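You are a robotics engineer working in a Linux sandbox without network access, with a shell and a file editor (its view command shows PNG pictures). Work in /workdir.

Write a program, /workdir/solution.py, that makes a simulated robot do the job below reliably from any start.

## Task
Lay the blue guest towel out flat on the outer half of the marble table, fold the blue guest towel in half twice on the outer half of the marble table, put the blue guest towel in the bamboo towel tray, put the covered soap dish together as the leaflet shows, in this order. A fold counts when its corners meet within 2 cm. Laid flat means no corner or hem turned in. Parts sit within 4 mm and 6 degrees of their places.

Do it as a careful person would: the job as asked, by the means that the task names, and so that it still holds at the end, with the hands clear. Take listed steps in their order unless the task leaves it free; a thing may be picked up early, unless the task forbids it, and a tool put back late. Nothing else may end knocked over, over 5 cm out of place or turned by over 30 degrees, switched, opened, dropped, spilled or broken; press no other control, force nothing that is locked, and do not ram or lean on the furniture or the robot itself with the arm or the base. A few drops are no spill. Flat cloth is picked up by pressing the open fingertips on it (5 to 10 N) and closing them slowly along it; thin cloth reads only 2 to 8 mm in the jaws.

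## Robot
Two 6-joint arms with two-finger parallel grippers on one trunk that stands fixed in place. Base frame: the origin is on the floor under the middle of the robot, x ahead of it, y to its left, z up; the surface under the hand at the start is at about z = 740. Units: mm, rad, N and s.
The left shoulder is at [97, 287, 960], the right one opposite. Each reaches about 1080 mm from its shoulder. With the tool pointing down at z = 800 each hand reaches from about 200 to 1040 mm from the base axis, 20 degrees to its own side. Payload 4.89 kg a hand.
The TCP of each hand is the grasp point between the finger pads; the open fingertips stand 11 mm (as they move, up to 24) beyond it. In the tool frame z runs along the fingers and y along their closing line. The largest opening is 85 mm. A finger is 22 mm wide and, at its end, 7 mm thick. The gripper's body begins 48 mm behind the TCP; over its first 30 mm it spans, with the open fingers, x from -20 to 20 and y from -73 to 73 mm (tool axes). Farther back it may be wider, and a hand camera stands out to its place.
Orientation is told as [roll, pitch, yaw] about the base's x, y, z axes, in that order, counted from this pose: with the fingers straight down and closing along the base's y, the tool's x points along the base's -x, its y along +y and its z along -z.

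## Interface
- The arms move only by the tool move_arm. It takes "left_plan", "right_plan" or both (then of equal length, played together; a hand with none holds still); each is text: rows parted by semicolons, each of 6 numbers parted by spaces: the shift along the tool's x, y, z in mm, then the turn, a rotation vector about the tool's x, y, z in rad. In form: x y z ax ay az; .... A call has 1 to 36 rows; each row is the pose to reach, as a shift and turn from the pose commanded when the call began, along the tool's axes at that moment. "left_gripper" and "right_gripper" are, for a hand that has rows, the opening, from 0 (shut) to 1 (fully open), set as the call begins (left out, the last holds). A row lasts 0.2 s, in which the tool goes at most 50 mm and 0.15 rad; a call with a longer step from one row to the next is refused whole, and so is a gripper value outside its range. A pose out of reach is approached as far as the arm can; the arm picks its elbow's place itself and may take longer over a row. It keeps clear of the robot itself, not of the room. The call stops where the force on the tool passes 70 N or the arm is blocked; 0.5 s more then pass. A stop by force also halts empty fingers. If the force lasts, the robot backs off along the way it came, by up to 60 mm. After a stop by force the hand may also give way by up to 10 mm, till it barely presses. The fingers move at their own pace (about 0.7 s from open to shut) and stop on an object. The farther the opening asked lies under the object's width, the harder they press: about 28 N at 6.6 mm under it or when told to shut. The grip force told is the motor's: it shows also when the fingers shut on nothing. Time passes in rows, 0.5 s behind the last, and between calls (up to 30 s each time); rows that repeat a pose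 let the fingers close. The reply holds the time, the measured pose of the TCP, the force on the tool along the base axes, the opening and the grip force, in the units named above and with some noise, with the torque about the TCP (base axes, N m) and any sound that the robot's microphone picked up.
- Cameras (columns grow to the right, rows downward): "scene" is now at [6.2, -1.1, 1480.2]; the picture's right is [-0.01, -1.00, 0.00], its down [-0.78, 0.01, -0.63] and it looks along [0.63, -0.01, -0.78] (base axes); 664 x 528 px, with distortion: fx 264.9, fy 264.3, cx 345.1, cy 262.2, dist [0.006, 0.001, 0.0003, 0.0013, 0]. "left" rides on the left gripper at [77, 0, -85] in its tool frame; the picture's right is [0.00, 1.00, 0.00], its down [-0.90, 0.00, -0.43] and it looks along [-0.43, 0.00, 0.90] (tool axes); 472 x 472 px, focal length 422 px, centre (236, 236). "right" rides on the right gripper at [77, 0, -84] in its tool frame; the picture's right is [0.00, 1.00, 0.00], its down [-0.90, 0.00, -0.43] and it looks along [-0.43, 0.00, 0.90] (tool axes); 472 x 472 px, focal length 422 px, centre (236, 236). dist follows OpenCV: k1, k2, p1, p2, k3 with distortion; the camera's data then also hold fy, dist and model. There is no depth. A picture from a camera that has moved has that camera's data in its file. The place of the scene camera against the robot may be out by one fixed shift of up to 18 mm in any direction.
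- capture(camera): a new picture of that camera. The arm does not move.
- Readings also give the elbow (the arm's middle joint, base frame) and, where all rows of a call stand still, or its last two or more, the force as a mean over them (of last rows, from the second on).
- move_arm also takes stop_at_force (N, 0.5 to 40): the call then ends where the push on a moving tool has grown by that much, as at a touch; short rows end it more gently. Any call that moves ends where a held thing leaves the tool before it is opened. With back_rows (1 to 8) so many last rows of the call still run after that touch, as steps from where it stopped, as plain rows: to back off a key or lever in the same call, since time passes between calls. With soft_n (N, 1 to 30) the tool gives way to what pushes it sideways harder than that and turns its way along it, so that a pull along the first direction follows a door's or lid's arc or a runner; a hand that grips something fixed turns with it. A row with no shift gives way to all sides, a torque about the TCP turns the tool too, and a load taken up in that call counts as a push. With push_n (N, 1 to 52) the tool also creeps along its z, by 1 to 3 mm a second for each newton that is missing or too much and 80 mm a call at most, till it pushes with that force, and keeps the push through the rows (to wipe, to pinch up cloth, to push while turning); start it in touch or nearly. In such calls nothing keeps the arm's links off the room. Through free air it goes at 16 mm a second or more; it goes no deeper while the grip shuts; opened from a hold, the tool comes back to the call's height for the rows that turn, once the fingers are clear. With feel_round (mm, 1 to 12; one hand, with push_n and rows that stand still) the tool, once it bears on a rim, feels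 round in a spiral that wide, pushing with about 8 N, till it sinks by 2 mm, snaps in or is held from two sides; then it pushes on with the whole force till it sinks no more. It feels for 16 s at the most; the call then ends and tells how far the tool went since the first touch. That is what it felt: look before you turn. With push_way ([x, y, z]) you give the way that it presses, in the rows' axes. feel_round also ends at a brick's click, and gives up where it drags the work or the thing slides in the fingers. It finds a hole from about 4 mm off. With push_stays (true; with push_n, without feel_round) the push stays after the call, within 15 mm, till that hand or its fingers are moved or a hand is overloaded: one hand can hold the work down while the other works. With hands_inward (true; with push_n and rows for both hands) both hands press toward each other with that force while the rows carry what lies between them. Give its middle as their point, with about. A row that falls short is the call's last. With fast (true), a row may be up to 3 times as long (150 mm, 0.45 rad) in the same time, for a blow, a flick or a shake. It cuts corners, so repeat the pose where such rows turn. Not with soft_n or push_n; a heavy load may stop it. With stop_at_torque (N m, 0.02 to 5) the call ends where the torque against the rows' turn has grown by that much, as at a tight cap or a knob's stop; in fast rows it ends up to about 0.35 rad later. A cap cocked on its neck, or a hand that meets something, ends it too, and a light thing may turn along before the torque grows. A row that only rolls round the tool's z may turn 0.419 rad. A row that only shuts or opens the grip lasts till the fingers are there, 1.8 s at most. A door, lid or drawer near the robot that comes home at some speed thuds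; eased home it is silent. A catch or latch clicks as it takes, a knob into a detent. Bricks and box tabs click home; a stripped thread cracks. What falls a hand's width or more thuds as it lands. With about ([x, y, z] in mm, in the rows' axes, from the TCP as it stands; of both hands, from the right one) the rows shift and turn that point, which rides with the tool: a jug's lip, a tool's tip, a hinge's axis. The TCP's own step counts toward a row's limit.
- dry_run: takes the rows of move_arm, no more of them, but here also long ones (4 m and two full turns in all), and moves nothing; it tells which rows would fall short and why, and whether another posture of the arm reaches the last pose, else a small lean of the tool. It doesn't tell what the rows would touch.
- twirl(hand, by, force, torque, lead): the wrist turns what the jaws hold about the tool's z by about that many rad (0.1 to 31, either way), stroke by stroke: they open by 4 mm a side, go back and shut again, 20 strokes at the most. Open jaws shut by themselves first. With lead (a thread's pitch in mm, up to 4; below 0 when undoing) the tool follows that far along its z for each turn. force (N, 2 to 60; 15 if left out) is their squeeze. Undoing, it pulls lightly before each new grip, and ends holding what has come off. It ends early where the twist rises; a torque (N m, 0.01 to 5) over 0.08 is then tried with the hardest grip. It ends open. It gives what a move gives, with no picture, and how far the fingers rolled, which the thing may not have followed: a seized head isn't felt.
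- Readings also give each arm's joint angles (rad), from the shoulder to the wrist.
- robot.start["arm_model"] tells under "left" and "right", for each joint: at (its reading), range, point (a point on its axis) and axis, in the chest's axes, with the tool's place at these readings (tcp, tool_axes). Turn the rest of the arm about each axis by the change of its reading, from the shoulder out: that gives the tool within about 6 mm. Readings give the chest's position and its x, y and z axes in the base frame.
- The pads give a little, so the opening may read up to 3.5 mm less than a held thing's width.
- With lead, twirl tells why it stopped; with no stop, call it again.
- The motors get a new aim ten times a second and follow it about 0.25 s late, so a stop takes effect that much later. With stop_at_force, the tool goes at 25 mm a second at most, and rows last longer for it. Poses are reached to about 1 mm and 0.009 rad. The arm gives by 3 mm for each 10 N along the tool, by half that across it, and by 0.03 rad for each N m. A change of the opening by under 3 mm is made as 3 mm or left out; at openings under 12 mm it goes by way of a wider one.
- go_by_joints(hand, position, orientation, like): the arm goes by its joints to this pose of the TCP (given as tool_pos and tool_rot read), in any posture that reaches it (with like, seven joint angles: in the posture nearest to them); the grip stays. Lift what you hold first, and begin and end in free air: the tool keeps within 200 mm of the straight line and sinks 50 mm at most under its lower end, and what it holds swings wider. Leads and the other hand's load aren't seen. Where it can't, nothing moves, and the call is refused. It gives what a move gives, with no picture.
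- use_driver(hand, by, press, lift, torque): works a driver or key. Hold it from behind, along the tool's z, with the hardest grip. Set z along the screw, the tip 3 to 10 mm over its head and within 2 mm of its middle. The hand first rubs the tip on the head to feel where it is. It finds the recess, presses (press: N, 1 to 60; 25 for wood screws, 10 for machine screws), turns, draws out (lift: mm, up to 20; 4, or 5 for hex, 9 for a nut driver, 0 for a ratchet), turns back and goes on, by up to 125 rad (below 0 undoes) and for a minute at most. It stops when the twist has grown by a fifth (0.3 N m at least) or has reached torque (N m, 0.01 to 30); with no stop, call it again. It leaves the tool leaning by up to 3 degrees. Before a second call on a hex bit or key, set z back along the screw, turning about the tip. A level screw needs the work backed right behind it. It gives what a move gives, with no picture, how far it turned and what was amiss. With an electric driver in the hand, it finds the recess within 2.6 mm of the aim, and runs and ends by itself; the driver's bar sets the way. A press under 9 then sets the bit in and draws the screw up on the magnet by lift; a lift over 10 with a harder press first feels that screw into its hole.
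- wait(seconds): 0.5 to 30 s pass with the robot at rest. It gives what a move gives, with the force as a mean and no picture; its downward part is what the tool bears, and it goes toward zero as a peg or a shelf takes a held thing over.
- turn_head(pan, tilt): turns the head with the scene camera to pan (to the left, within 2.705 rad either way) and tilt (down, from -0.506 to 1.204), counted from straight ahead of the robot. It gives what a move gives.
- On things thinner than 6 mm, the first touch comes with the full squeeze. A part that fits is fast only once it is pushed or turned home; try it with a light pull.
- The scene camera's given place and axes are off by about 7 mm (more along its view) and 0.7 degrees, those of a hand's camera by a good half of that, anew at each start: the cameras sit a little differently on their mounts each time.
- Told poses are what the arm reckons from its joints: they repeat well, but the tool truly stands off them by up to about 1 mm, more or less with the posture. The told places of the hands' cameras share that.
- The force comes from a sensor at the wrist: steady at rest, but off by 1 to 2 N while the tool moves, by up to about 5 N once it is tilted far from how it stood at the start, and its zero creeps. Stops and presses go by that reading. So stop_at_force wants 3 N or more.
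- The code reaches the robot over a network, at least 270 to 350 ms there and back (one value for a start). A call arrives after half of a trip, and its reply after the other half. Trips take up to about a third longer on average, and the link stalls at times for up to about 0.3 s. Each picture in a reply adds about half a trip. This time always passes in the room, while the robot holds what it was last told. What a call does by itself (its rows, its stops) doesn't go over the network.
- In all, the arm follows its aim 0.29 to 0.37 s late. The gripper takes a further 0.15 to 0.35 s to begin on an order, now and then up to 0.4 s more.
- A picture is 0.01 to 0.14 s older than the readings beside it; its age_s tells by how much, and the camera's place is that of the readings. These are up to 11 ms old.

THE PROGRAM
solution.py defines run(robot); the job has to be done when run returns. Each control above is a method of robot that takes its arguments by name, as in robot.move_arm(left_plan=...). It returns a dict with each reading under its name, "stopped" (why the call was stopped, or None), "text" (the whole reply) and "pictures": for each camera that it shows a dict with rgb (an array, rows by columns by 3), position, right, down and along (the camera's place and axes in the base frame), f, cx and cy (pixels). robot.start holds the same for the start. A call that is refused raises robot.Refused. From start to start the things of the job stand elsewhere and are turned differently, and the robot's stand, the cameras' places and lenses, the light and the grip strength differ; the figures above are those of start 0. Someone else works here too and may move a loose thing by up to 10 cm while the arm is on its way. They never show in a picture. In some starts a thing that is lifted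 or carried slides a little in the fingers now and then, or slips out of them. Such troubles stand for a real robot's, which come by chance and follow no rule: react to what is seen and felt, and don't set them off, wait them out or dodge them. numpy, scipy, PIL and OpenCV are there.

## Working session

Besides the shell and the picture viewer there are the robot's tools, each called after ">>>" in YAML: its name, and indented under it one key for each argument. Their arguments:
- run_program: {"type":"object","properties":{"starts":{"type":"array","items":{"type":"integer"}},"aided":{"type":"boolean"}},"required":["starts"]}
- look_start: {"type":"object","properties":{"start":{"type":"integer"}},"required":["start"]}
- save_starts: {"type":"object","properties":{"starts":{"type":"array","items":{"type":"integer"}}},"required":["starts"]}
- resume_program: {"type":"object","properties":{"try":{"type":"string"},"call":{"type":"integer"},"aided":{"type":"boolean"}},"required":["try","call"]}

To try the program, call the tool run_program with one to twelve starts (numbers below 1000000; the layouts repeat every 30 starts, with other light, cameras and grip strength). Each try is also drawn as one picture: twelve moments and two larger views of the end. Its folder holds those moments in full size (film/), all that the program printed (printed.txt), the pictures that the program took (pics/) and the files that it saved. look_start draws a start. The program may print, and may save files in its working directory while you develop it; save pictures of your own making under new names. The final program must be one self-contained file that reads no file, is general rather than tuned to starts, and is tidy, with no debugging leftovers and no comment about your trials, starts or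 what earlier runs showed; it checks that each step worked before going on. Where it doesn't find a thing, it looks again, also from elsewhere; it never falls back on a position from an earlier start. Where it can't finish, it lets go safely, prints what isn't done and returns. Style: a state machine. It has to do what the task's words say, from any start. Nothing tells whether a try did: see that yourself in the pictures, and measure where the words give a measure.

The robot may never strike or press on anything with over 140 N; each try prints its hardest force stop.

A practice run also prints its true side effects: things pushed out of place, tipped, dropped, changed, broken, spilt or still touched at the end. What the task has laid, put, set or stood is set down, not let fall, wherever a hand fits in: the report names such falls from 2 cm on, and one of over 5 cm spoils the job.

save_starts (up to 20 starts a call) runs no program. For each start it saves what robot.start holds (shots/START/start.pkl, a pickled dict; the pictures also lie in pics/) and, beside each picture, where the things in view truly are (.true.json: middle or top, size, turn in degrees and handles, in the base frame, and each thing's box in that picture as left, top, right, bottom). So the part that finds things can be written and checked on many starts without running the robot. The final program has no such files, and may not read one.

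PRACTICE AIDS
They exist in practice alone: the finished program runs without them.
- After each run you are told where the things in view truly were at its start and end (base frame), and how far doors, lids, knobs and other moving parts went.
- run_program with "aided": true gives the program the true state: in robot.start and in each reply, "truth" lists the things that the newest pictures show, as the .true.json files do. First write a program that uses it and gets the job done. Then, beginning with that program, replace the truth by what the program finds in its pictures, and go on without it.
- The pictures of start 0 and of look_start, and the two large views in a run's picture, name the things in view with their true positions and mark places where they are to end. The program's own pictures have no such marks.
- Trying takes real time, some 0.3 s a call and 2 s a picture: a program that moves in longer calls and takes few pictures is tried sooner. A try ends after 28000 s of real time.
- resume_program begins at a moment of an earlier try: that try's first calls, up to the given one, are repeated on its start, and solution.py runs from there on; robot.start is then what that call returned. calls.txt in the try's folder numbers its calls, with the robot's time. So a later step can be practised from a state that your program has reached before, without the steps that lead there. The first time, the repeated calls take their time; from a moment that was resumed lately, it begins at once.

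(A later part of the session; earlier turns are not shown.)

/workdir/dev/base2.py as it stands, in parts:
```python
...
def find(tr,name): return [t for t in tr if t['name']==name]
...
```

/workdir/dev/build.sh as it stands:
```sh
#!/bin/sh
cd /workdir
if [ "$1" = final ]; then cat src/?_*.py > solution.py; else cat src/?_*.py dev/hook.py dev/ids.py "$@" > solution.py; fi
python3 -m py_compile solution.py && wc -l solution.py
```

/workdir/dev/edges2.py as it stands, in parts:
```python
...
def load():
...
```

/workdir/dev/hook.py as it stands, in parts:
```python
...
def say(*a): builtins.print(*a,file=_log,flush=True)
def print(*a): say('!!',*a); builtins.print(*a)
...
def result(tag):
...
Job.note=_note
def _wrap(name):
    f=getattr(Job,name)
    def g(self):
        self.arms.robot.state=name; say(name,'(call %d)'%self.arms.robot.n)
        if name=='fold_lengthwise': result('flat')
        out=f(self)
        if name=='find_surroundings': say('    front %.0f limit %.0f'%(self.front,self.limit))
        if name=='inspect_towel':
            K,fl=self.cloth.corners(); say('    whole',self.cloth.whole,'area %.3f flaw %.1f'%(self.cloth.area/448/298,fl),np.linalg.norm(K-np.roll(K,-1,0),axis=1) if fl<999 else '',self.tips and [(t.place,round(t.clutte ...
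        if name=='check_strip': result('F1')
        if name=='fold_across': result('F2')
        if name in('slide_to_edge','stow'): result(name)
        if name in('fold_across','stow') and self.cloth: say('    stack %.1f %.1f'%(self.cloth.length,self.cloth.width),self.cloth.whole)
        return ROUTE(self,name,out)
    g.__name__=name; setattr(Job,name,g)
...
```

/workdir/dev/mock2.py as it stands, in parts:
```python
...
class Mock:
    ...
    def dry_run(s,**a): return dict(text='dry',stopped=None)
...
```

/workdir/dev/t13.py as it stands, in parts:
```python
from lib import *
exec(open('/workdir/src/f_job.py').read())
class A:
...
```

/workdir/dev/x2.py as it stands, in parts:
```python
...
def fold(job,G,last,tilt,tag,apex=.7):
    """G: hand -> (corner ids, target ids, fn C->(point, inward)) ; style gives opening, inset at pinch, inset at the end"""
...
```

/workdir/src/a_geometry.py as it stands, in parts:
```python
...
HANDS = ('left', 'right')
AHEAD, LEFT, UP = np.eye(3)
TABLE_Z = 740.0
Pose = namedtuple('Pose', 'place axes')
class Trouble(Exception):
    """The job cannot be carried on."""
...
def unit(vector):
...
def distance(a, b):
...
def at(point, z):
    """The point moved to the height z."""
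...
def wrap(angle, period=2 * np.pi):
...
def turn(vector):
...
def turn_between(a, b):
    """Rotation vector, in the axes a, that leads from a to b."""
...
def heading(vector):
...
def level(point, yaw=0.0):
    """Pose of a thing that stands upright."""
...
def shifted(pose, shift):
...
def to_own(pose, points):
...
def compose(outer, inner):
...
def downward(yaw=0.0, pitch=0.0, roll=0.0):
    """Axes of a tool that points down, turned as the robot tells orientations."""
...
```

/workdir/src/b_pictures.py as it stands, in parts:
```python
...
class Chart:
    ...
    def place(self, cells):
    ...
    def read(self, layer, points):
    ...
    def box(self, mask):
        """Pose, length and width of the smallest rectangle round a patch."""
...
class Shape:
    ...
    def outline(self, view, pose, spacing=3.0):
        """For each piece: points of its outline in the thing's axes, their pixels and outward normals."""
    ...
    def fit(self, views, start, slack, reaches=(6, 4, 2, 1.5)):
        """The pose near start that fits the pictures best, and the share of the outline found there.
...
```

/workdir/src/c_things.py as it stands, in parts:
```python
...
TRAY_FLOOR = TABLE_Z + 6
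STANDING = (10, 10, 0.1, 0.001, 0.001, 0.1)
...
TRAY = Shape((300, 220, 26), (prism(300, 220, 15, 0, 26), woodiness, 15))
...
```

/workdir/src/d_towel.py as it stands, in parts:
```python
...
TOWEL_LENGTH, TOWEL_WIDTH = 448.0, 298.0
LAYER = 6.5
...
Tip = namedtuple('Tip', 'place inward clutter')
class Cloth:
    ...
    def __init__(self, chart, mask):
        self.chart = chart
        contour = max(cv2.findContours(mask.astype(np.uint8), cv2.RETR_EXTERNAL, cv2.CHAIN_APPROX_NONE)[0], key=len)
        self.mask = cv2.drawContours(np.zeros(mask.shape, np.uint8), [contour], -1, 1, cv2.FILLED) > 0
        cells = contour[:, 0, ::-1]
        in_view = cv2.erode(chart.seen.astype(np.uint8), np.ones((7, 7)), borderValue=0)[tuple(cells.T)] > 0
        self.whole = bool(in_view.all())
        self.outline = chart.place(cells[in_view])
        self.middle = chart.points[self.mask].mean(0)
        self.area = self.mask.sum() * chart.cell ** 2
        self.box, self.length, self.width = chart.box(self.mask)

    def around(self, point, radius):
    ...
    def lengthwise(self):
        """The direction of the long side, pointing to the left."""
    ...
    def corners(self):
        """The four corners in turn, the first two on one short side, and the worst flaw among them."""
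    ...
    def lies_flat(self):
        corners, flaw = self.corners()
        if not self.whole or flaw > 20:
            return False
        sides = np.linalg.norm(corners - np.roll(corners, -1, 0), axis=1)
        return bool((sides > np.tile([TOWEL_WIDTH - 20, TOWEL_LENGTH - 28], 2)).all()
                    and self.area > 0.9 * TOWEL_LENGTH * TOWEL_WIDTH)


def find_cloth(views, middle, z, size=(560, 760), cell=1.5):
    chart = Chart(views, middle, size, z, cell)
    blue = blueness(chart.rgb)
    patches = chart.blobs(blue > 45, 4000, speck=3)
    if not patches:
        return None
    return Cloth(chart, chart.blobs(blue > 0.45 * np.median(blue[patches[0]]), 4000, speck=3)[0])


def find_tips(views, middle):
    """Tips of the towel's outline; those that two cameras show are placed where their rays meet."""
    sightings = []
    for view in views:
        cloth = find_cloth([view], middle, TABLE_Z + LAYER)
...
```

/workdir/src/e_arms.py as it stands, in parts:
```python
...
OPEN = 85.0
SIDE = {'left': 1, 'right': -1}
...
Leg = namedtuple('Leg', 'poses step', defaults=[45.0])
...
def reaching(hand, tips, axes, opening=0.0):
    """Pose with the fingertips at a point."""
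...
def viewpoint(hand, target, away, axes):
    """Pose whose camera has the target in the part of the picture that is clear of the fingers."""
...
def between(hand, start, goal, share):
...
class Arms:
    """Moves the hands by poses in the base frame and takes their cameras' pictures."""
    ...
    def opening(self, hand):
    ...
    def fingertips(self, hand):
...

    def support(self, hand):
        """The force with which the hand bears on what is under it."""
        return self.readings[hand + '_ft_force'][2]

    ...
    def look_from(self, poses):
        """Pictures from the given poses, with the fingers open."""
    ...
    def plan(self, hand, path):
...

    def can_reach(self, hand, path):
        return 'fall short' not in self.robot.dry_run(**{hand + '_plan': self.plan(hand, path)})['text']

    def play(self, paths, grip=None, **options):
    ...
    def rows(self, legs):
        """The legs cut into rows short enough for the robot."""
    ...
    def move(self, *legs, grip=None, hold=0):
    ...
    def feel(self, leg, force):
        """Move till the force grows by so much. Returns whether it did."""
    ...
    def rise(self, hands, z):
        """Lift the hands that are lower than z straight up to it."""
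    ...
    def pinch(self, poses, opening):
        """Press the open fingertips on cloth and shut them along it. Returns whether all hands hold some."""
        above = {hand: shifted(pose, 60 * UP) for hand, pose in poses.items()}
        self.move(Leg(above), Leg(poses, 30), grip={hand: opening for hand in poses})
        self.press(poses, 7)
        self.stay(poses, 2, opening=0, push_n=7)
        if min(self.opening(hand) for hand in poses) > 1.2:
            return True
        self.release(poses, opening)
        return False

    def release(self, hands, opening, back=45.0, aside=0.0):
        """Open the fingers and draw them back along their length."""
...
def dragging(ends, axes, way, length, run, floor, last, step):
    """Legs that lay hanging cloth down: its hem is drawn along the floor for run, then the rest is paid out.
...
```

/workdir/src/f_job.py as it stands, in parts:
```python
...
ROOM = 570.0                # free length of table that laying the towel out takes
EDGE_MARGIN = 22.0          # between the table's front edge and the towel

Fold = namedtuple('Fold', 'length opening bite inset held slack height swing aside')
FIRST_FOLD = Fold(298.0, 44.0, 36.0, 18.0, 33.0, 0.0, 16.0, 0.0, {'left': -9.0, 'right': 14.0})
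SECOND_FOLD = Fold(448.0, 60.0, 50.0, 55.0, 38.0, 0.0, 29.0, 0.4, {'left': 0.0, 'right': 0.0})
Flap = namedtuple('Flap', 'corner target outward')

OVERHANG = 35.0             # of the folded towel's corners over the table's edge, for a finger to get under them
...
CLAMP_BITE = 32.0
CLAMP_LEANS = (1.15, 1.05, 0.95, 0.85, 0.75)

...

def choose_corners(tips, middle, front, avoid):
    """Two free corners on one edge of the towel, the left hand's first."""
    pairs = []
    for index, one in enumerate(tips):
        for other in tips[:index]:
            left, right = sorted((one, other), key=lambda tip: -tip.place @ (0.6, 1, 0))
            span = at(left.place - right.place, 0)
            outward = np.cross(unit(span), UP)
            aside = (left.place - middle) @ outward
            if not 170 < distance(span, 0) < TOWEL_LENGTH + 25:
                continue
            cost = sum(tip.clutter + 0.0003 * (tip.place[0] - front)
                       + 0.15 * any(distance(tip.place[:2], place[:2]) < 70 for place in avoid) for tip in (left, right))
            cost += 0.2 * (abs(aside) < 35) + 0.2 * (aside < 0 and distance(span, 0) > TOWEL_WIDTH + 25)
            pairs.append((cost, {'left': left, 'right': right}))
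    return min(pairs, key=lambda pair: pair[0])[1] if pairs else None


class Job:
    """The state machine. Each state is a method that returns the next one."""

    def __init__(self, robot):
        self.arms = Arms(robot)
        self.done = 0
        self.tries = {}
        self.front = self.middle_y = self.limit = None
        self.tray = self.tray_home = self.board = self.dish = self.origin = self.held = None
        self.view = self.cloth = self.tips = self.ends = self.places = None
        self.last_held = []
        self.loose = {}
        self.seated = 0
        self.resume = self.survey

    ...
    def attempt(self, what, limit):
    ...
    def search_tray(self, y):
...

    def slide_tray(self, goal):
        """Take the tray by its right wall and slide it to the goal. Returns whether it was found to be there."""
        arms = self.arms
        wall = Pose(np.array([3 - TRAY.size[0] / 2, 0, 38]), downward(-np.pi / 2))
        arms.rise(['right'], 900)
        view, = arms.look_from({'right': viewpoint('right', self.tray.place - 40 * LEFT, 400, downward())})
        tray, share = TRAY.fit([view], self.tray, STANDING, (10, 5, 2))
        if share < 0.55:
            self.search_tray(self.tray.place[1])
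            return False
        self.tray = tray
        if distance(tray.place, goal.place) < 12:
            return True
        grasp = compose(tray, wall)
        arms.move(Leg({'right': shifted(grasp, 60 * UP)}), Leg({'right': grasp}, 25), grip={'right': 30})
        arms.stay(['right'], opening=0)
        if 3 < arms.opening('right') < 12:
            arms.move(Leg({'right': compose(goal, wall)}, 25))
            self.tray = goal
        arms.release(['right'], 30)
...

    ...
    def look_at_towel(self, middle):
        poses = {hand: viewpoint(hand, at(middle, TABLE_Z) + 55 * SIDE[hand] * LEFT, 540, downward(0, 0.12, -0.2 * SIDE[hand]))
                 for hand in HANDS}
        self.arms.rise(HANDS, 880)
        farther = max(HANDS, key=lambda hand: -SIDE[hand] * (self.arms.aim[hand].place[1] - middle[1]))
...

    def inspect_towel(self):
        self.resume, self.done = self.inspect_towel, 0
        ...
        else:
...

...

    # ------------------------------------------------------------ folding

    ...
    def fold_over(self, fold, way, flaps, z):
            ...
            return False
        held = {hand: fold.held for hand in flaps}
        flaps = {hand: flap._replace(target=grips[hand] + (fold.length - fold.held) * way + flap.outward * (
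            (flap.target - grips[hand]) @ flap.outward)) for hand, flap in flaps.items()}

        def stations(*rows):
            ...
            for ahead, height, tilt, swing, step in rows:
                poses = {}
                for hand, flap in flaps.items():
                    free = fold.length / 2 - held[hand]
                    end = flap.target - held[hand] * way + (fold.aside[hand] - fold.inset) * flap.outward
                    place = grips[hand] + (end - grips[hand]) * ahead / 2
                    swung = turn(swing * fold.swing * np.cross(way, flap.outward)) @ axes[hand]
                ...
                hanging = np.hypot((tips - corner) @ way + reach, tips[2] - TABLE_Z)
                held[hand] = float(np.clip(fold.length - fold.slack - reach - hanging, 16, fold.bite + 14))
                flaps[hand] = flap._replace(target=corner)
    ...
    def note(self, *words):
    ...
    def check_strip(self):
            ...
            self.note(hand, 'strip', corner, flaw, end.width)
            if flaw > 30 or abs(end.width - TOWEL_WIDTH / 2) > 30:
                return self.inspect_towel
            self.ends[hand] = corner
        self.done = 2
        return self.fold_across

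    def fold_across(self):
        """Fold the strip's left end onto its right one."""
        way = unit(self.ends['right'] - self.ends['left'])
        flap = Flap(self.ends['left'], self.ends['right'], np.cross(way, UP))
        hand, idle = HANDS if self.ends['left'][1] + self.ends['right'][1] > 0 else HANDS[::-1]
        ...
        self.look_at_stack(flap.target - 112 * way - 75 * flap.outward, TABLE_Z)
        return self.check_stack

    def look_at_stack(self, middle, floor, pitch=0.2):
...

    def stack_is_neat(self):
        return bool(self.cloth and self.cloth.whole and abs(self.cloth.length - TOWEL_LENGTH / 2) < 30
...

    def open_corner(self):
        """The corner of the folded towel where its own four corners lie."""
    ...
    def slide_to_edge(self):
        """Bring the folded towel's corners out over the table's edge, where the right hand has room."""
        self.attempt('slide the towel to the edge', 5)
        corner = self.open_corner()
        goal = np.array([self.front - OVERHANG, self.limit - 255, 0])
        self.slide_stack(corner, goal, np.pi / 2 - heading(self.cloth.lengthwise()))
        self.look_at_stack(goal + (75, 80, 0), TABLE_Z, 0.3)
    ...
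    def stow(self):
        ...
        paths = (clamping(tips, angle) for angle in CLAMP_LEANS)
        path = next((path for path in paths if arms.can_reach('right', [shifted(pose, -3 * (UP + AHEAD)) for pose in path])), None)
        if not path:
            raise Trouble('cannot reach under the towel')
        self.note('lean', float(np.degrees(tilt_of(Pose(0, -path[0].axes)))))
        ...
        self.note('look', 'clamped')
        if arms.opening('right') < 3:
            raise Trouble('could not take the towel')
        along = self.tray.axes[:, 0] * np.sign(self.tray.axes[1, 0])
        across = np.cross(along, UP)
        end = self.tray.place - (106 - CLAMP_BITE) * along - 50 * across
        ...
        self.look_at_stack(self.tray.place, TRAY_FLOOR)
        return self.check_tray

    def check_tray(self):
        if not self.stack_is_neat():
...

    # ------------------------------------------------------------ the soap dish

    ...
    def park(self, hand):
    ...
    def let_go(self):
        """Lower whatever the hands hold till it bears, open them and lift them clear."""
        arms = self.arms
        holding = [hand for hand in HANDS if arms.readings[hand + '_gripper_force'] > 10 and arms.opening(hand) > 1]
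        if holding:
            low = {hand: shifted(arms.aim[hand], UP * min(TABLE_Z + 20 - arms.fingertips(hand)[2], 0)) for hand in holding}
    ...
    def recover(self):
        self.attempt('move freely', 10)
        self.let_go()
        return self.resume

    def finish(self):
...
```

```bash
cd /workdir && cp -r src /tmp/src_017 && python3 - <<'EOF'
import re
def sub(path, old, new, count=1):
    s=open(path).read()
    assert s.count(old)>=1, (path, old[:60])
    if count==1: assert s.count(old)==1, (path, s.count(old), old[:60])
    open(path,'w').write(s.replace(old,new))
D='src/d_towel.py'; E='src/e_arms.py'; F='src/f_job.py'

# ---- cloth
sub(D,"""        self.box, self.length, self.width = chart.box(self.mask)
""","""        self.depth = cv2.distanceTransform(self.mask.astype(np.uint8), cv2.DIST_L2, 5) * chart.cell
        self.box, self.length, self.width = chart.box(self.mask)
""")
sub(D,"""                    and self.area > 0.9 * TOWEL_LENGTH * TOWEL_WIDTH)
""","""                    and self.area > 0.9 * TOWEL_LENGTH * TOWEL_WIDTH)

    def lies_folded(self):
        return 0.85 * self.length * self.width < self.area < 0.65 * TOWEL_LENGTH * TOWEL_WIDTH

    def shows_inner_hem(self):
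        \"\"\"Whether a hem lies well inside the outline. It shows as a thin dark line in a fine chart.\"\"\"
        light = np.log(self.chart.rgb[..., 1:].mean(-1) + 10)
        thin = np.clip(cv2.GaussianBlur(light, (0, 0), 1.5) - cv2.GaussianBlur(light, (0, 0), 0.6), -0.03, 0.03)
        for angle in np.radians(np.arange(0, 180, 7.5)):
            x, y = int(round(15 * np.cos(angle))), int(round(15 * np.sin(angle)))
            line = cv2.line(np.zeros((31, 31), np.float32), (15 - x, 15 - y), (15 + x, 15 + y), 1)
            if cv2.filter2D(thin * (self.depth > 24), -1, line / line.sum()).max() > 0.023:
                return True
        return False
""")

# ---- arms
sub(E,"""    def can_reach(self, hand, path):
        return 'fall short' not in self.robot.dry_run(**{hand + '_plan': self.plan(hand, path)})['text']
""","""    def can_do(self, *legs):
        plans = {hand + '_plan': self.plan(hand, path[::-1 - len(path) // 12][::-1])
                 for hand, path in self.rows(legs).items()}
        try:
            return 'fall short' not in self.robot.dry_run(**plans)['text']
        except self.robot.Refused:
            return False
""")
sub(E,"""    def support(self, hand):
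""","""    def holds(self, hand):
        return self.readings[hand + '_gripper_force'] > 10 and self.opening(hand) > 1.2

    def support(self, hand):
""")
sub(E,"""        if min(self.opening(hand) for hand in poses) > 1.2:
            return True
""","""        if all(self.holds(hand) for hand in poses):
            return True
""")

# ---- job
sub(F,"""Fold = namedtuple('Fold', 'length opening bite inset held slack height swing aside')
FIRST_FOLD = Fold(298.0, 44.0, 36.0, 18.0, 33.0, 0.0, 16.0, 0.0, {'left': -9.0, 'right': 14.0})
SECOND_FOLD = Fold(448.0, 60.0, 50.0, 55.0, 38.0, 0.0, 29.0, 0.4, {'left': 0.0, 'right': 0.0})
""","""Fold = namedtuple('Fold', 'length opening bite inset held height swing aside')
FIRST_FOLD = Fold(TOWEL_WIDTH, 44.0, 36.0, 18.0, (16.0, 50.0), 16.0, 0.0, {'left': -9.0, 'right': 14.0})
SECOND_FOLD = Fold(TOWEL_LENGTH, 60.0, 50.0, 55.0, (51.0, 51.0), 29.0, 0.4, {'left': 0.0, 'right': 0.0})
""")
sub(F,"CLAMP_LEANS = (1.15, 1.05, 0.95, 0.85, 0.75)","CLAMP_LEANS = (0.85, 0.75)")
sub(F,"""        held = {hand: fold.held for hand in flaps}
        flaps = {hand: flap._replace(target=grips[hand] + (fold.length - fold.held) * way + flap.outward * (
""","""        held = {hand: np.mean(fold.held) for hand in flaps}
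        flaps = {hand: flap._replace(target=grips[hand] + (fold.length - held[hand]) * way + flap.outward * (
""")
sub(F,"float(np.clip(fold.length - fold.slack - reach - hanging, 16, fold.bite + 14))","float(np.clip(fold.length - reach - hanging, *fold.held))")

s=open(F).read()
a=s.index("def choose_corners"); b=s.index("class Job:")
s=s[:a]+'''def rank_pairs(tips, middle, front, avoid):
    """Pairs of tips, the left hand's first, ordered by how likely they are two free corners on one edge."""
    pairs = []
    for index, one in enumerate(tips):
        for other in tips[:index]:
            left, right = sorted((one, other), key=lambda tip: -tip.place @ (0.6, 1, 0))
            span = at(left.place - right.place, 0)
            aside = (left.place - middle) @ np.cross(unit(span), UP)
            cost = 0.2 * (abs(aside) < 35) + 0.2 * (aside < 0 and distance(span, 0) > TOWEL_WIDTH + 25)
            cost += 0.4 * (distance(span, 0) > TOWEL_LENGTH + 25)
            for tip in (left, right):
                cost += tip.clutter + 0.0003 * (tip.place[0] - front)
                cost += 0.15 * any(distance(tip.place[:2], place[:2]) < 70 for place in avoid)
            if distance(span, 0) > 170:
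                pairs.append((cost, {'left': left, 'right': right}))
    return [pair for _, pair in sorted(pairs, key=lambda entry: entry[0])]


class Hold:
    """How the hands hold two corners of the towel, from picking them up to laying them down."""

    def __init__(self, tips, middle):
        self.tips = tips
        self.span = at(tips['left'].place - tips['right'].place, 0)
        self.side = np.sign(np.cross(self.span, tips['left'].place - middle)[2]) or 1.0
        self.long_edge = distance(self.span, 0) > TOWEL_WIDTH + 25
        self.finger = {hand: -np.sign(self.inward(hand)[1]) for hand in HANDS}
        self.grasps = {hand: reaching(hand, at(tip.place + 16 * tip.inward, TABLE_Z + 9),
                                      self.facing(hand, tip.inward), 52) for hand, tip in tips.items()}

    def way(self):
        """The direction in which the towel is laid down."""
        return -self.side * AHEAD if self.long_edge else self.side * LEFT

    def across(self):
        return LEFT if self.long_edge else AHEAD

    def inward(self, hand):
        return unit(-self.way() - SIDE[hand] * self.across())

    def facing(self, hand, inward):
        return downward(heading(self.finger[hand] * inward) + np.pi / 2)

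    def axes(self):
        return {hand: self.facing(hand, self.inward(hand)) for hand in HANDS}

    def hanging(self, centre, direction, half):
        return {hand: reaching(hand, centre + SIDE[hand] * half * direction, axes)
                for hand, axes in self.axes().items()}


'''+s[b:]

a=s.index("    def inspect_towel(self):"); b=s.index("    # ------------------------------------------------------------ folding")
s=s[:a]+'''    def find_towel(self):
        """Look for the towel on the table and in the tray. Returns the closest pair of pictures."""
        for shift in (0, -330, 120):
            middle = np.array([self.front + 175, self.middle_y + shift, TABLE_Z])
            views = self.look_at_towel(middle)
            self.cloth = find_cloth(views, middle, TABLE_Z + LAYER)
            if self.cloth:
                break
        else:
            raise Trouble('cannot find the towel')
        if not self.cloth.whole:
            views += self.look_at_towel(self.cloth.middle)
            self.cloth = find_cloth(views, self.cloth.middle, TABLE_Z + LAYER) or self.cloth
        return views[-2:]

    def over_tray(self, points, margin=0.0):
        return (abs(to_own(self.tray, points)[..., :2]) < TRAY.size[:2] / 2 + margin).all(-1)

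    def room_to_pinch(self, points):
        """Which points lie over the bare table, clear of its edge, the tray and the soap things."""
        return (points[..., 0] > self.front + 8) & (points[..., 1] < self.limit - 35) & ~self.over_tray(points, 40)

    def inspect_towel(self):
        self.resume, self.done = self.inspect_towel, 0
        self.attempt('lay the towel out flat', 30)
        views = self.find_towel()
        cloth = self.cloth
        if cloth.lies_flat() and cloth.outline[:, 0].min() > self.front and cloth.lengthwise()[1] > 0.9:
            self.done, self.layings = 1, 0
            return self.fold_lengthwise
        if cloth.lies_folded() or self.layings > 4:
            return self.shake_out
        tips = [tip for tip in find_tips(views, cloth.middle) if self.room_to_pinch(tip.place + 16 * tip.inward)]
        for pair in rank_pairs(tips, cloth.middle, self.front, self.last_held)[:4]:
            self.hold = Hold(pair, cloth.middle)
            above = {hand: shifted(pose, 140 * UP) for hand, pose in self.hold.grasps.items()}
            if self.arms.can_do(Leg(above), Leg(self.hold.grasps)):
                return self.take_corners
        return self.shake_out

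    def take_corners(self):
        """Look closely whether the two corners still lie there, and pinch them."""
        self.layings += 1
        grasps, tips = self.hold.grasps, self.hold.tips
        views = self.arms.look_from({hand: shifted(pose, 140 * UP) for hand, pose in grasps.items()})
        for hand, view in zip(grasps, views):
            near = find_cloth([view], tips[hand].place, tips[hand].place[2], (300, 300))
            if not near or all(distance(tip.place, tips[hand].place) > 25 for tip in near.tips()):
                return self.inspect_towel
        self.last_held = [tip.place for tip in tips.values()]
        return self.lay_out if self.arms.pinch(grasps, 52) else self.inspect_towel

    def half_span(self):
        return distance(self.arms.fingertips('left'), self.arms.fingertips('right')) / 2

    def pull_taut(self, direction, widest):
        """Move the hands apart, by no more than to this half span. Returns whether the cloth came taut."""
        more = widest - self.half_span()
        apart = {hand: shifted(self.arms.aim[hand], SIDE[hand] * more * direction) for hand in HANDS}
        return more > 0 and self.arms.feel(Leg(apart, 5), 3)

    def lay_out(self):
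        """Lift the two corners, stretch the edge between them, and lay the towel down with a drag.

        The stretch tells which edge it is. A diagonal is laid down too, as that brings out the other corners.
        """
        arms, hold = self.arms, self.hold
        centre, direction = np.array([self.front + 115, self.middle_y + 30, TABLE_Z + 410]), unit(hold.span)

        def swing(half):
            angle = wrap(heading(hold.across()) - heading(direction))
            return [Leg(hold.hanging(centre, turn(part * UP) @ direction, half))
                    for part in np.linspace(0, angle, 2 + int(abs(angle) // 1.2))[1:]]

        half = min(self.half_span(), 190 if hold.long_edge else 112)
        arms.move(Leg({hand: shifted(arms.aim[hand], 80 * UP) for hand in HANDS}, 30),
                  Leg(hold.hanging(centre, direction, half), 40))
        hold.long_edge = not self.pull_taut(direction, 152)
        if hold.long_edge:
            arms.move(*swing(self.half_span()))
            self.pull_taut(LEFT, 235)
        self.note('half', self.half_span(), [arms.opening(hand) for hand in HANDS])
        half, way = self.half_span() - 2, hold.way()
        if half < 105 or not all(arms.holds(hand) for hand in HANDS):
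            return self.lay_in_line
        if hold.long_edge:
            half = half if half > 228 else min(half, 205)
            x, length, run = (265, 275, 50) if way[0] > 0 else (35, 275, 25)
            end = np.array([self.front + EDGE_MARGIN + x, self.middle_y - max(half - 205, 0) / 2, 0])
        else:
            y, length, run = 69 if way[1] > 0 else 503, 425, 60
            end = np.array([self.front + EDGE_MARGIN + TOWEL_WIDTH / 2 - 6, self.limit - y, 0])
        ends = {hand: end + SIDE[hand] * half * hold.across() for hand in HANDS}
        legs = dragging(ends, hold.axes(), way, length, run, TABLE_Z, 9, 36)
        arms.move(*(legs[1:] if hold.long_edge else swing(half)[:-1] + legs))
        self.last_held = list(ends.values()) if half < 228 else []
        arms.release(HANDS, 45)
        return self.inspect_towel

    def shake_out(self):
        """Pinch the top layer near a tip, so that the folds fall open when the towel is lifted."""
        self.attempt('bring out the corners of the towel', 10)
        arms, cloth = self.arms, self.cloth
        points = cloth.chart.points[cloth.depth > min(28, 0.7 * cloth.depth.max())]
        points = points[self.room_to_pinch(points) & self.room_to_pinch(points - 25 * AHEAD) | self.over_tray(points, -50)]
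        if not len(points):
            raise Trouble('cannot get hold of the towel')
        tips = sorted(cloth.tips(), key=lambda tip: tip.clutter + tip.place @ (0.001, 0.0004, 0))
        goal = tips[self.misses % len(tips)].place if tips else cloth.middle
        point = points[np.linalg.norm(points - goal, axis=1).argmin()]
        hand, idle = HANDS if point[1] > -60 and not self.over_tray(point) else HANDS[::-1]
        self.park(idle)
        grasp = reaching(hand, at(point, TABLE_Z + 38), downward(), SHAKE_OPENING)
        arms.move(Leg({hand: shifted(grasp, 140 * UP)}))
        if arms.pinch({hand: grasp}, SHAKE_OPENING):
            self.note('pinched', point, arms.opening(hand))
            return self.lay_in_line
        self.misses += 1
        return self.inspect_towel

    def lay_in_line(self):
        """Let the towel hang from one hand and lay it down at full length."""
        arms = self.arms
        hand, idle = HANDS if arms.holds('left') else HANDS[::-1]
        if arms.holds(idle):
            arms.release([idle], 45)
        arms.move(Leg({hand: reaching(hand, at(arms.fingertips(hand), TABLE_Z + 440), arms.aim[hand].axes)}, 40))
        self.park(idle)
        way = SIDE[hand] * LEFT
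        end = np.array([self.front + 170, self.middle_y - 10, 0]) + 230 * way
        arms.move(*dragging({hand: end}, {hand: downward()}, way, 450, 10, TABLE_Z, 12, 40))
        arms.release([hand], 45)
        self.last_held, self.layings = [], 0
        return self.inspect_towel

'''+s[b:]
s=s.replace("EDGE_MARGIN = 22.0 ","SHAKE_OPENING = 40.0\nEDGE_MARGIN = 22.0 ")
s=s.replace("""        self.view = self.cloth = self.tips = self.ends = self.places = None
        self.last_held = []
""","""        self.view = self.cloth = self.hold = self.ends = self.places = None
        self.last_held = []
        self.layings = self.misses = 0
""")
open(F,'w').write(s)

sub(F,"""            if flaw > 30 or abs(end.width - TOWEL_WIDTH / 2) > 30:
                return self.inspect_towel
            self.ends[hand] = corner
        self.done = 2
""","""            if flaw > 30 or not 135 < end.width < 155 or cloth.shows_inner_hem():
                return self.inspect_towel
            self.ends[hand] = corner
        self.note('striplength', distance(*self.ends.values()))
        if distance(*self.ends.values()) > TOWEL_LENGTH + 18:
            return self.inspect_towel
        self.done = 2
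""")
sub(F,"""        way = unit(self.ends['right'] - self.ends['left'])
""","""        self.attempt('fold the towel in half again', 8)
        way = unit(self.ends['right'] - self.ends['left'])
""")
s=open(F).read()
a=s.index("    def stack_is_neat(self):"); b=s.index("    def open_corner(self):")
s=s[:a]+'''    def find_stack(self):
        self.find_towel()
        self.park('left')
        self.look_at_stack(self.cloth.middle, TRAY_FLOOR if self.over_tray(self.cloth.middle) else TABLE_Z)
        return self.check_stack

    def stack_is_neat(self):
        """Corners that miss each other make the folded towel longer or wider than half of it, or show a hem."""
        cloth = self.cloth
        return bool(cloth and cloth.whole and -20 < cloth.length - TOWEL_LENGTH / 2 < (9.5 if self.done < 3 else 12.5)
                    and abs(cloth.width - TOWEL_WIDTH / 2) < 10 and not cloth.shows_inner_hem())

    def check_stack(self):
        if not self.stack_is_neat():
            return self.inspect_towel
        self.resume, self.done = self.find_stack, 3
        if self.over_tray(self.cloth.outline, 5).all():
            self.done = 4
            return self.return_tray
        if self.over_tray(self.cloth.outline).any():
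            return self.inspect_towel
        self.sight_tray()
        return self.slide_to_edge

'''+s[b:]
a=s.index("    def check_tray(self):"); b=s.index("    # ------------------------------------------------------------ the soap dish")
s=s[:a]+s[b:]
open(F,'w').write(s)
sub(F,"        return self.check_tray\n","        return self.check_stack\n")
sub(F,"""        self.attempt('slide the towel to the edge', 5)
        corner = self.open_corner()
        goal = np.array([self.front - OVERHANG, self.limit - 255, 0])
""","""        self.attempt('slide the towel to the edge', 10)
        corner = self.open_corner()
        goal = np.array([self.front - OVERHANG, min(self.limit - 255, 60), 0])
""")
sub(F,"""        path = next((path for path in paths if arms.can_reach('right', [shifted(pose, -3 * (UP + AHEAD)) for pose in path])), None)
""","""        path = next((path for path in paths
                     if arms.can_do(*[Leg({'right': shifted(pose, -3 * (UP + AHEAD))}, 1000) for pose in path])), None)
""")
sub(F,"""        if arms.opening('right') < 3:
            raise Trouble('could not take the towel')
""","""        if arms.opening('right') < 3:
            arms.move(Leg(under, 10), Leg(beside, 15), Leg(above, 30), grip={'right': OPEN})
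            return self.find_stack
""")
sub(F,"""    def slide_tray(self, goal):
        \"\"\"Take the tray by its right wall and slide it to the goal. Returns whether it was found to be there.\"\"\"
        arms = self.arms
        wall = Pose(np.array([3 - TRAY.size[0] / 2, 0, 38]), downward(-np.pi / 2))
        arms.rise(['right'], 900)
        view, = arms.look_from({'right': viewpoint('right', self.tray.place - 40 * LEFT, 400, downward())})
        tray, share = TRAY.fit([view], self.tray, STANDING, (10, 5, 2))
        if share < 0.55:
            self.search_tray(self.tray.place[1])
            return False
        self.tray = tray
        if distance(tray.place, goal.place) < 12:
            return True
        grasp = compose(tray, wall)
""","""    def sight_tray(self):
        self.arms.rise(['right'], 900)
        view, = self.arms.look_from({'right': viewpoint('right', self.tray.place - 40 * LEFT, 400, downward())})
        tray, share = TRAY.fit([view], self.tray, STANDING, (10, 5, 2))
        if share > 0.55:
            self.tray = tray
        else:
            self.search_tray(self.tray.place[1])

    def slide_tray(self, goal):
        \"\"\"Take the tray by its right wall and slide it to the goal. Returns whether it was found to be there.\"\"\"
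        arms = self.arms
        self.sight_tray()
        if distance(self.tray.place, goal.place) < 12:
            return True
        wall = Pose(np.array([3 - TRAY.size[0] / 2, 0, 38]), downward(-np.pi / 2))
        grasp = compose(self.tray, wall)
""")
sub(F,"""        holding = [hand for hand in HANDS if arms.readings[hand + '_gripper_force'] > 10 and arms.opening(hand) > 1]
""","""        holding = [hand for hand in HANDS if arms.holds(hand)]
""")
sub(F,"""        self.attempt('move freely', 10)
        self.let_go()
        return self.resume
""","""        self.attempt('move freely', 12)
        if self.resume in (self.inspect_towel, self.find_stack) and any(self.arms.holds(hand) for hand in HANDS):
            if self.tries['move freely'] % 3:
                return self.lay_in_line
        self.let_go()
        return self.resume
""")
EOF
grep -n "self.tips\|check_tray\|can_reach" src/*.py dev/hook.py dev/mock2.py | cut -c1-150; tail -12 dev/mock2.py
```

```text
src/f_job.py:80:        self.tips = tips
dev/hook.py:47:            K,fl=self.cloth.corners(); say('    whole',self.cloth.whole,'area %.3f flaw %.1f'%(self.cloth.area/448/298,fl),np.linalg.no
dev/hook.py:54:for _n in 'survey find_surroundings make_room return_tray inspect_towel lay_out shake_out fold_lengthwise check_strip fold_across check
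        poly(s.towel,(70,130,200),False)
        for sh,p in L[2:]:
            for v,ch,c in sh.pieces[::-1]: poly(to_base(p,v),(60,100,190) if ch is blueness else col[sh])
        w=s.o[camera+'_width']
        for sd in(-1,1): poly(to_base(s.P[camera],prism(22,6.5,.5,-40,fingertip(w),(0,sd*(w/2+3.3)))),(60,60,60))
        im=cv2.resize(im,(472,472),interpolation=cv2.INTER_AREA); cv2.imwrite('/tmp/mock/%03d.png'%s.spy.n,im[...,::-1])
        return dict(text='taken',stopped=None,truth=[dict(name='blue guest towel',own_corners=s.towel[:4],lies_open=1)],pictures={camera:dict(rgb=im,position=cam.place,right=cam.axes[:,0],down=cam.axes[:,1],along=cam.axes[:,2],f=422,cx=236,cy=236)})
m=Mock(int(sys.argv[1])); old=G['SETUP']
def setup(job,robot): m.job=job; m.spy=job.arms.robot; old(job,robot)
G['SETUP']=setup
G['calibrate']=lambda p: Calibration(EXACT_MOUNT,np.ones(3),1.0)
G['run'](m); print('sim time',m.o['t'])
```

```bash
cd /workdir && cat > dev/ed.py <<'EOF'
def sub(path, old, new, count=1):
    s=open(path).read()
    assert s.count(old)>=1, (path, old[:60])
    if count==1: assert s.count(old)==1, (path, s.count(old), old[:60])
    open(path,'w').write(s.replace(old,new))
A,B,C,D,E,F=['/workdir/src/%s.py'%n for n in 'a_geometry b_pictures c_things d_towel e_arms f_job'.split()]
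H='/workdir/dev/hook.py'
EOF
cd dev && python3 - <<'EOF'
from ed import *
sub(F,"""        poses = {hand: viewpoint(hand, at(middle, TABLE_Z) + 55 * SIDE[hand] * LEFT, 540, downward(0, 0.12, -0.2 * SIDE[hand]))
                 for hand in HANDS}
""","""        poses = {}
        for hand, side in SIDE.items():
            target = np.array([middle[0], side * max(side * middle[1] + 55, -220), TABLE_Z])
            poses[hand] = viewpoint(hand, target, 540, downward(0, 0.12, -0.2 * side))
""")
sub(F,"HANDS if point[1] > -60 and not self.over_tray(point) else","HANDS if point[1] > 0 else")
sub(F,"""        if half < 105 or not all(arms.holds(hand) for hand in HANDS):
            return self.lay_in_line
""","""        if half < 105 or not all(arms.holds(hand) for hand in HANDS):
            return self.lay_in_line if any(arms.holds(hand) for hand in HANDS) else self.inspect_towel
""")
sub(H,"self.tips and [(t.place,round(t.clutter,2)) for t in self.tips.values()])","'fill %.2f'%(self.cloth.area/self.cloth.length/self.cloth.width),[(t.place,round(t.clutter,2)) for t in self.hold.tips.values()] if out==self.take_corners else '')")
sub(H,"inspect_towel lay_out shake_out","inspect_towel take_corners lay_out lay_in_line find_stack shake_out")
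EOF
python3 - <<'EOF'
import pickle
s=pickle.load(open('/workdir/shots/0/start.pkl','rb'))
import numpy as np
for h in ('left','right'):
    m=s['arm_model'][h]
    J=m['joints'] if isinstance(m,dict) and 'joints' in m else m
    try: print(h,[np.degrees(j['range']).round().tolist() for j in J])
    except Exception as e: print(m)
EOF
grep -h -A1 "SHORT right \[333.9" ../runs/017_start3/log.txt | tail -1 | cut -c1-700
```

```text
{'at': [-0.27489, 0.21764, 0.0, 1.72788, 1.94395, 1.57062, -0.27279], 'range': [[-2.96706, 2.96706], [-1.65806, 1.95477], [0.0, 0.0], [0.03491, 2.86234], [-1.15192, 4.76475], [-2.96706, 2.96706], [-3.05433, 3.05433]], 'point': [[60.0, 420.0, 0.0], [97.5, 287.2, 0.0], [97.5, 287.2, 0.0], [150.2, 438.2, 415.0], [501.3, 537.2, 271.5], [535.8, 415.0, 271.5], [631.9, 442.0, 171.4]], 'axis': [[0.0, 0.0, -1.0], [-0.2714, 0.9625, 0.0], [0.0, 0.0, 0.0], [-0.2714, 0.9625, 0.0], [0.2714, -0.9625, 0.0], [0.9625, 0.2714, -0.0015], [0.0014, 0.0007, 1.0]], 'slides': [False, False, False, False, False, False, False], 'tcp': [631.7, 441.9, 29.3], 'tool_axes': [[-1.0, -0.002, 0.0014], [-0.002, 1.0, -0.0007], [-0.0014, -0.0007, -1.0]]}
{'at': [0.2419, 0.14678, 0.0, 1.82387, 1.971, 1.57062, 0.24173], 'range': [[-2.96706, 2.96706], [-1.65806, 1.95477], [0.0, 0.0], [0.03491, 2.86234], [-1.15192, 4.76475], [-2.96706, 2.96706], [-3.05433, 3.05433]], 'point': [[60.0, -420.0, 0.0], [26.9, -286.0, 0.0], [26.9, -286.0, 0.0], [118.7, -398.3, 420.4], [469.3, -311.8, 267.8], [438.8, -188.5, 267.8], [535.9, -164.5, 167.8]], 'axis': [[0.0, 0.0, 1.0], [-0.2396, 0.9709, 0.0], [0.0, 0.0, 0.0], [-0.2396, 0.9709, 0.0], [0.2396, -0.9709, 0.0], [-0.9709, -0.2396, -0.0003], [0.0002, 0.0002, -1.0]], 'slides': [False, False, False, False, False, False, False], 'tcp': [536.0, -164.5, 25.8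], 'tool_axes': [[-1.0, -0.0001, -0.0002], [-0.0001, 1.0, 0.0002], [0.0002, 0.0002, -1.0]]}
    TEXT t: 194.6 / left_tool_pos: [366.9, 641.1, 1060.5] / left_tool_rot: [0.002, 0.002, -0.595] / left_ft_force: [0.1, 0.0, 0.2] / left_torque: [-0.01, 0.02, 0.02] / left_width: 50.2 / left_gripper_force: 0.0 / left_joint angles: [-0.986, -0.321, 0.0, 2.047, 1.73, 1.573, -1.581] / left_elbow: [-8.0, 304.0, 1362.9] / right_tool_pos: [334.7, 314.5, 796.2] / right_tool_rot: [0.002, 0.0, -0.077] / right_ft_force: [0.1, -0.2, 0.1] / right_torque: [0.0, 0.02, -0.01] / right_width: 85.1 / right_gripper_force: 0.1 / right_joint angles: [1.04, 0.887, 0.0, 1.192, 2.08, 1.569, 1.119] / right_elbow: [220.0, -132.0, 1228.2] / right hand out of reach, approached as far as the arm can: row 1 (row 1: the 
```

```bash
cd /workdir && python3 - <<'EOF'
import re,glob
seen=set()
for f in sorted(glob.glob('runs/*/log.txt')):
    for l in open(f):
        if 'TEXT' in l:
            t=l[l.find('_elbow',l.find('right_joint')):][30:]
            k=re.sub(r'[\d.]+','#',t)[:150]
            if k not in seen: seen.add(k); print(f[5:17],t[:260].strip())
EOF
cat dev/kin.py | head -50
```

```text
014_start0/l ] / right hand out of reach, approached as far as the arm can: row 19 (row 19: joint 3 at its end (1 is at the sho
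014_start0/l ] / right hand out of reach, approached as far as the arm can: row 3 (row 3: joint 3 at its end (1 is at the shoul
014_start1/l ] / right hand out of reach, approached as far as the arm can: row 14 (row 14: joint 3 at its end (1 is at the shoulder);
014_start1/l 
014_start1/l ] / left joints allow a turn about the tool's z of:
014_start1/l ] / left joints allow a turn about the tool's z of: [3.84, -2.094] / right joints allow a turn about the tool's z of: [1.39
014_start13/ ] / right hand out of reach, approached as far as the arm can: row 22 (row 22: joint 3 at its end (1 is at the shoulder
014_start13/ ] / right joints allow a turn about the tool'
014_start13/ ] / right joints allow a turn about the tool's z of: [3.491, -2.618] / chest position: [-0.0, 0.0, 959.9] / chest axes: [[
014_start16/ ] / right hand out of reach, approached as far as the arm can: row 17 (row 17: joint 3 at its end (1 is at the shoulde
014_start16/ ] / right hand out of reach, approached as far as the arm can: row 3 (row 3: joint 3 at its end (1 is at the shoulder);
014_start2/l / right hand out of reach, approached as far as the arm can: row 3 (row 3: joint 3 at its end (1 is at the shoulde
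014_start27/ ] / right joints allow a turn about th
014_start27/ ] / right joints allow a turn about the tool's z of: [2.094, -4.014] / chest position: [0.1, 0.1, 959.9] / chest axes: [
014_start3/l / right hand out of reach, approached as far as the arm can: row 12 (row 12: the arm is stretched; short by 12.0 m
014_start3/l / right joints allow a turn about the tool's z of: [1.92, -4.014] / chest position: [-0.2, -0.3, 960.0] / chest ax
014_start3/l / right joints allow a turn about the tool's z of: [1.92, -4.014] / chest position: [0.1, -0.0, 960.0] / chest axes:
014_start7/l / right hand out of reach, approached as far as the arm can: row 14 (row 14: joint 3 at its end (1 is at the should
014_start7/l / right joints allow a turn about the tool's z
014_start7/l / right joints allow a turn about the tool's z of: [1.92, -4.014] / chest position: [-0.0, 0.1, 960.0] / chest axes: [[1.
015_start0/l ] / right hand out of reach, approached as far as the arm can: row 4 (row 4: the arm would meet the robot's body; sho
015_start10/ ] / right hand out of reach, approached as far as the arm can: row 1 (row 1: the arm would meet the robot's body; short
015_start18/ ] / right hand out of reach, approached as far as the arm can: row 2 (row 2: the arm would meet the robot's body;
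015_start24/ ] / right hand out of reach, approached as far as the arm can: row 1 (row 1: the arm would meet the robot's body; short
015_start3/l ] / right hand out of reach, approached as far as the arm can: row 1 (row 1: the arm would meet the robot's body; short b
017_start18/ ] / left joints allow a turn about the tool's z of: [1.92, -4.014] / right joints allow a turn about the tool's z of:
017_start3/l ] / right hand out of reach, approached as far as the arm can: row 1 (row 1: the arm would meet the other arm; short by 7.0
017_start3/l ] / right hand out of reach, approached as far as the arm can: row 1 (row 1: the arm would meet the other arm; short by 35.
017_start7/l ] / right hand out of reach, approached as far as the arm can: row 9 (row 9: the arm would meet the other arm; short b
017_start7/l ] / right hand out of reach, approached as far as the arm can: row 10 (row 10: the arm would meet the other arm; short by
017_start7/l ] / right hand out of reach, approached as far as the arm can: row 9 (row 9: the arm would meet the other arm; short by
from lib import *
M=pickle.load(open('/workdir/shots/0/start.pkl','rb'))['arm_model']['right']
def fk(q):
    T=Pose(np.array([0,0,960.]),np.eye(3)); pts=[]
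    for a,p,ax,v in zip(M['at'],M['point'],M['axis'],q):
        pts.append(to_base(T,p)); R=turn((v-a)*np.array(ax)); T=compose(T,Pose(np.array(p)-R@p,R))
    return np.array(pts),compose(T,Pose(np.array(M['tcp']),np.array(M['tool_axes']).T))
def wrist(pose,flip=1):
    w=to_base(pose,-242*UP); fw,aside=turn(arm_bearing('right',w)*UP).T[:2]
    link=flip*unit(np.cross(pose.axes[:,2],aside)); return w,w-100*link,w-100*link-127*aside
if __name__=='__main__':
    for q in ([8.6,60.5,0,148.2,255.5,36.8,53.3],[24.6,51.6,0,147.8,256.6,49.3,67.1],[33,50.4,0,150.6,261.6,57.1,73],[40,47.3,0,144.8,254.6,63,76.6]):
        P,T=fk(np.radians(q)); print(T.place.round(),'elbow',P[3].round(),'w1',P[4].round(),'w2',P[5].round(),'w3',P[6].round(),[w.round() for w in wrist(T)])
    R=pickle.load(open('/workdir/runs/016_start1/probe.pkl','rb')); out=[]
    import re
    for flip,front,y,ln,yaw,t in R:
        up=downward(-np.pi/2+yaw+np.pi*flip); inward=turn(yaw*UP)[:,0]; axes=lean(up,-inward,ln); spot=np.array([front-15,y+32,TABLE_Z]); sg=np.sign(axes[2,1])
        f=lambda sh,o: Pose(spot+sh-axes@(0,-sg*o/2,fingertip(o)),axes)
        P=[f(-70*inward+90*UP,85),f(-70*inward-38*UP,85),f(-38*UP,85),f(5*UP,14)]
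        bad=[] if 'every' in t else [int(k) for k in re.search(r'short: row ([\d, ]+)',t).group(1).replace(',',' ').split()]
        if 'every' in t or "robot's body" in t:
            for k,p in enumerate(P):
                if k+1 in bad and k+1!=bad[0]: continue
                out.append(np.r_[k+1 in bad,np.ravel(wrist(p))])
    np.save('/tmp/probe.npy',out)
    A=np.array(out); im=np.full((900,1500,3),255,np.uint8)
    for j,(c,off) in enumerate(((4,0),(7,750))):
        for r in A:
            col=(0,0,255) if r[0] else (0,150,0)
            cv2.circle(im,(int(off+150+r[c]*1.3),int(430-(r[c+2]-650)*1.2)),2,col,-1)
            cv2.circle(im,(int(off+150+r[c]*1.3),int(650-r[c+1]*.45)),2,col,-1)
        for x in range(-100,401,100): cv2.putText(im,str(x),(int(off+150+x*1.3),445),0,.4,(0,0,0),1); cv2.line(im,(int(off+150+x*1.3),0),(int(off+150+x*1.3),900),(200,200,200),1)
        for z in range(700,1001,100): cv2.putText(im,str(z),(off+2,int(430-(z-650)*1.2)),0,.4,(0,0,0),1)
        for y in range(-400,401,200): cv2.putText(im,str(y),(off+2,int(650-y*.45)),0,.4,(0,0,0),1)
    cv2.imwrite('a.png',im)
```

```bash
cd /workdir && cat > dev/x8.py <<'EOF'
# reach survey by dry runs only
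import re
class DryArms(Arms):
    def __init__(s,robot):
        Arms.__init__(s,robot); s.real=dict(s.aim); s.w={h:85. for h in HANDS}; s.tag=''; s.taut=132; s.bad=set()
    def tool(s,h): return s.aim[h] if hasattr(s,'real') else Arms.tool(s,h)
    def opening(s,h): return s.w[h]
    def holds(s,h): return s.w[h]<10
    def support(s,h): return 7
    def look(s,h): return None
    def feel(s,leg,force):
        a=distance(s.aim['left'].place,s.aim['right'].place)/2; b=distance(leg.poses['left'].place,leg.poses['right'].place)/2
        half=distance(s.fingertips('left'),s.fingertips('right'))/2
        k=min(max((s.taut-half)/max(b-a,1e-6),0),1)
        s.move(Leg({h:between(h,s.aim[h],p,k) for h,p in leg.poses.items()})); return k<1
    def play(s,paths,grip=None,**o):
        n=len(next(iter(paths.values()))); rows={}
        for h in HANDS:
            p=paths.get(h,[s.aim[h]]*n); rows[h]=[between(h,s.real[h],s.aim[h],k) for k in (.33,.66,1)]+p[::-2][::-1]
        moving=any(distance(p[-1].place,s.aim[h].place)>20 for h,p in paths.items())
        if moving:
            pl={h+'_plan':'; '.join(' '.join('%.4f'%v for v in np.r_[to_own(s.real[h],q.place),turn_between(s.real[h].axes,q.axes)]) for q in r) for h,r in rows.items()}
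            try: t=s.robot.dry_run(**pl)['text']
            except Exception as e: t='fall short REFUSED '+str(e)
            if 'fall short' in t:
                say(s.tag,t.replace('\n',' / ')[:900])
                for h in HANDS: say('      ',h,' '.join('%d:%d,%d,%d'%(i+1,*q.place) for i,q in enumerate(rows[h]) if i>1))
        for h,p in paths.items(): s.aim[h]=p[-1]
        for h,v in (grip or {}).items(): s.w[h]=max(v,4)
def run(robot):
    t0=time.time()
    for tx,ty in [(513,200),(513,50),(563,150),(613,200),(613,0),(713,150),(713,0)]:
        job=Job(robot); A=job.arms=DryArms(robot); robot.state=''; robot.n=0
        job.front=tx-215.; job.limit=ty+250.; job.middle_y=job.limit-269; job.tray=level((tx-70,job.limit-720,740),np.pi/2)
        mid=np.array([job.front+175,job.middle_y,746])
        try:
            for name,l,r,c,taut in (('short+',(130,100),(-130,100),(0,0),134),('short-',(130,-100),(-130,-100),(0,0),134),('long near',(-130,190),(-130,-190),(0,0),208),('long far',(130,190),(130,-190),(0,0),208),('diag',(0,235),(0,-235),(20,0),245)):
                A.tag='%d,%d %s'%(tx,ty,name); job.look_at_towel(mid)
                tips={h:Tip(mid+(*p,0),unit(-np.r_[p,0]),0) for h,p in zip(HANDS,(l,r))}
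                job.hold=Hold(tips,mid+(*c,0)); A.taut=taut
                A.look_from({h:shifted(p,140*UP) for h,p in job.hold.grasps.items()}); A.pinch(job.hold.grasps,52)
                Job0['lay_out'](job)
            for h,p in (('left',(-130,-job.middle_y+5)),('right',(-130,-job.middle_y-5)),('right',(0,-450)),('left',(200,200))):
                A.tag='%d,%d line %s %s'%(tx,ty,h,p); job.look_at_towel(mid+(0,p[1],0)); job.park('left' if h=='right' else 'right')
                g=reaching(h,at(mid+(*p,0),778),downward(),40); A.move(Leg({h:shifted(g,140*UP)})); A.pinch({h:g},40); Job0['lay_in_line'](job)
        except Exception: say(traceback.format_exc())
    say('wall',time.time()-t0)
EOF
python3 - <<'EOF'
import sys; sys.path.insert(0,'/workdir/dev')
from ed import *
sub(H,"    f=getattr(Job,name)\n","    f=Job0[name]=getattr(Job,name)\n")
sub(H,"def _wrap(name):","Job0={}\ndef _wrap(name):")
EOF
cat > dev/x9.py <<'EOF'
def ROUTE(job,name,out):
    if name=='return_tray' and out==job.find_dish: job.look_at_stack(job.tray.place,TRAY_FLOOR); result('end')
    if name=='stow' and job.cloth: say('    in tray',to_own(job.tray,job.cloth.box.place))
    return out
EOF
dev/build.sh dev/x9.py && python3 dev/mock2.py 4 && grep -E "^[a-z!T]" /tmp/mock/log.txt | cut -d' ' -f1 | tr '\n' ' '; sed -i 's/robot.state=.*; robot.n=0/pass/' dev/x8.py; dev/build.sh dev/x8.py
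```

```text
1825 solution.py
sim time 294.99999999999983
survey find_surroundings make_room make_room inspect_towel take_corners lay_out inspect_towel fold_lengthwise check_strip fold_across check_stack slide_to_edge stow check_stack return_tray return_tray find_dish fetch_part place_part check_part fetch_part place_part check_part fetch_part place_part check_part fetch_part place_part check_part finish wall 1868 solution.py
```

>>> run_program:
  starts: [0]

```text
start 0: the program ran to its end; ended at 168 s after 518 calls; force stops 0; side effects: none; picture: runs/018_start0/film.png
truly, at the start (base frame, mm): blue guest towel middle [611.0, -11.0, 762.0], its own corners [[713.0, -77.0, 743.0], [600.0, -56.0, 743.0], [502.0, -104.0, 759.0], [613.0, 149.0, 748.0]], 29% lying open; outer half of the marble table top [613.0, 0.0, 740.0], turned 90.0 degrees; tray top [527.0, -401.0, 746.0], turned -90.0 degrees; bamboo drain grid middle [512.0, 440.0, 755.0], turned -120.0 degrees; lavender guest soap middle [429.0, 292.0, 757.0], turned -98.0 degrees; lavender guest soap middle [515.0, 263.0, 759.0], turned 147.0 degrees; china soap dish cover middle [744.0, 455.0, 786.0], turned -105.0 degrees; china soap dish middle [620.0, 355.0, 758.0], turned -90.0 degrees; soap board middle [608.0, 355.0, 744.0], turned -90.0 degrees; bamboo towel tray middle [527.0, -401.0, 754.0], turned -90.0 degrees
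truly, at the end (base frame, mm): blue guest towel middle [611.0, -11.0, 762.0], its own corners [[713.0, -77.0, 743.0], [600.0, -56.0, 743.0], [502.0, -104.0, 759.0], [613.0, 149.0, 748.0]], 29% lying open; outer half of the marble table top [613.0, 0.0, 740.0], turned 90.0 degrees; tray top [527.0, -401.0, 746.0], turned -90.0 degrees; bamboo drain grid middle [512.0, 440.0, 755.0], turned -120.0 degrees; lavender guest soap middle [429.0, 292.0, 757.0], turned -98.0 degrees; lavender guest soap middle [515.0, 263.0, 759.0], turned 147.0 degrees; china soap dish cover middle [744.0, 455.0, 786.0], turned -105.0 degrees; china soap dish middle [620.0, 355.0, 758.0], turned -90.0 degrees; soap board middle [608.0, 355.0, 744.0], turned -90.0 degrees; bamboo towel tray middle [527.0, -401.0, 754.0], turned -90.0 degrees
```

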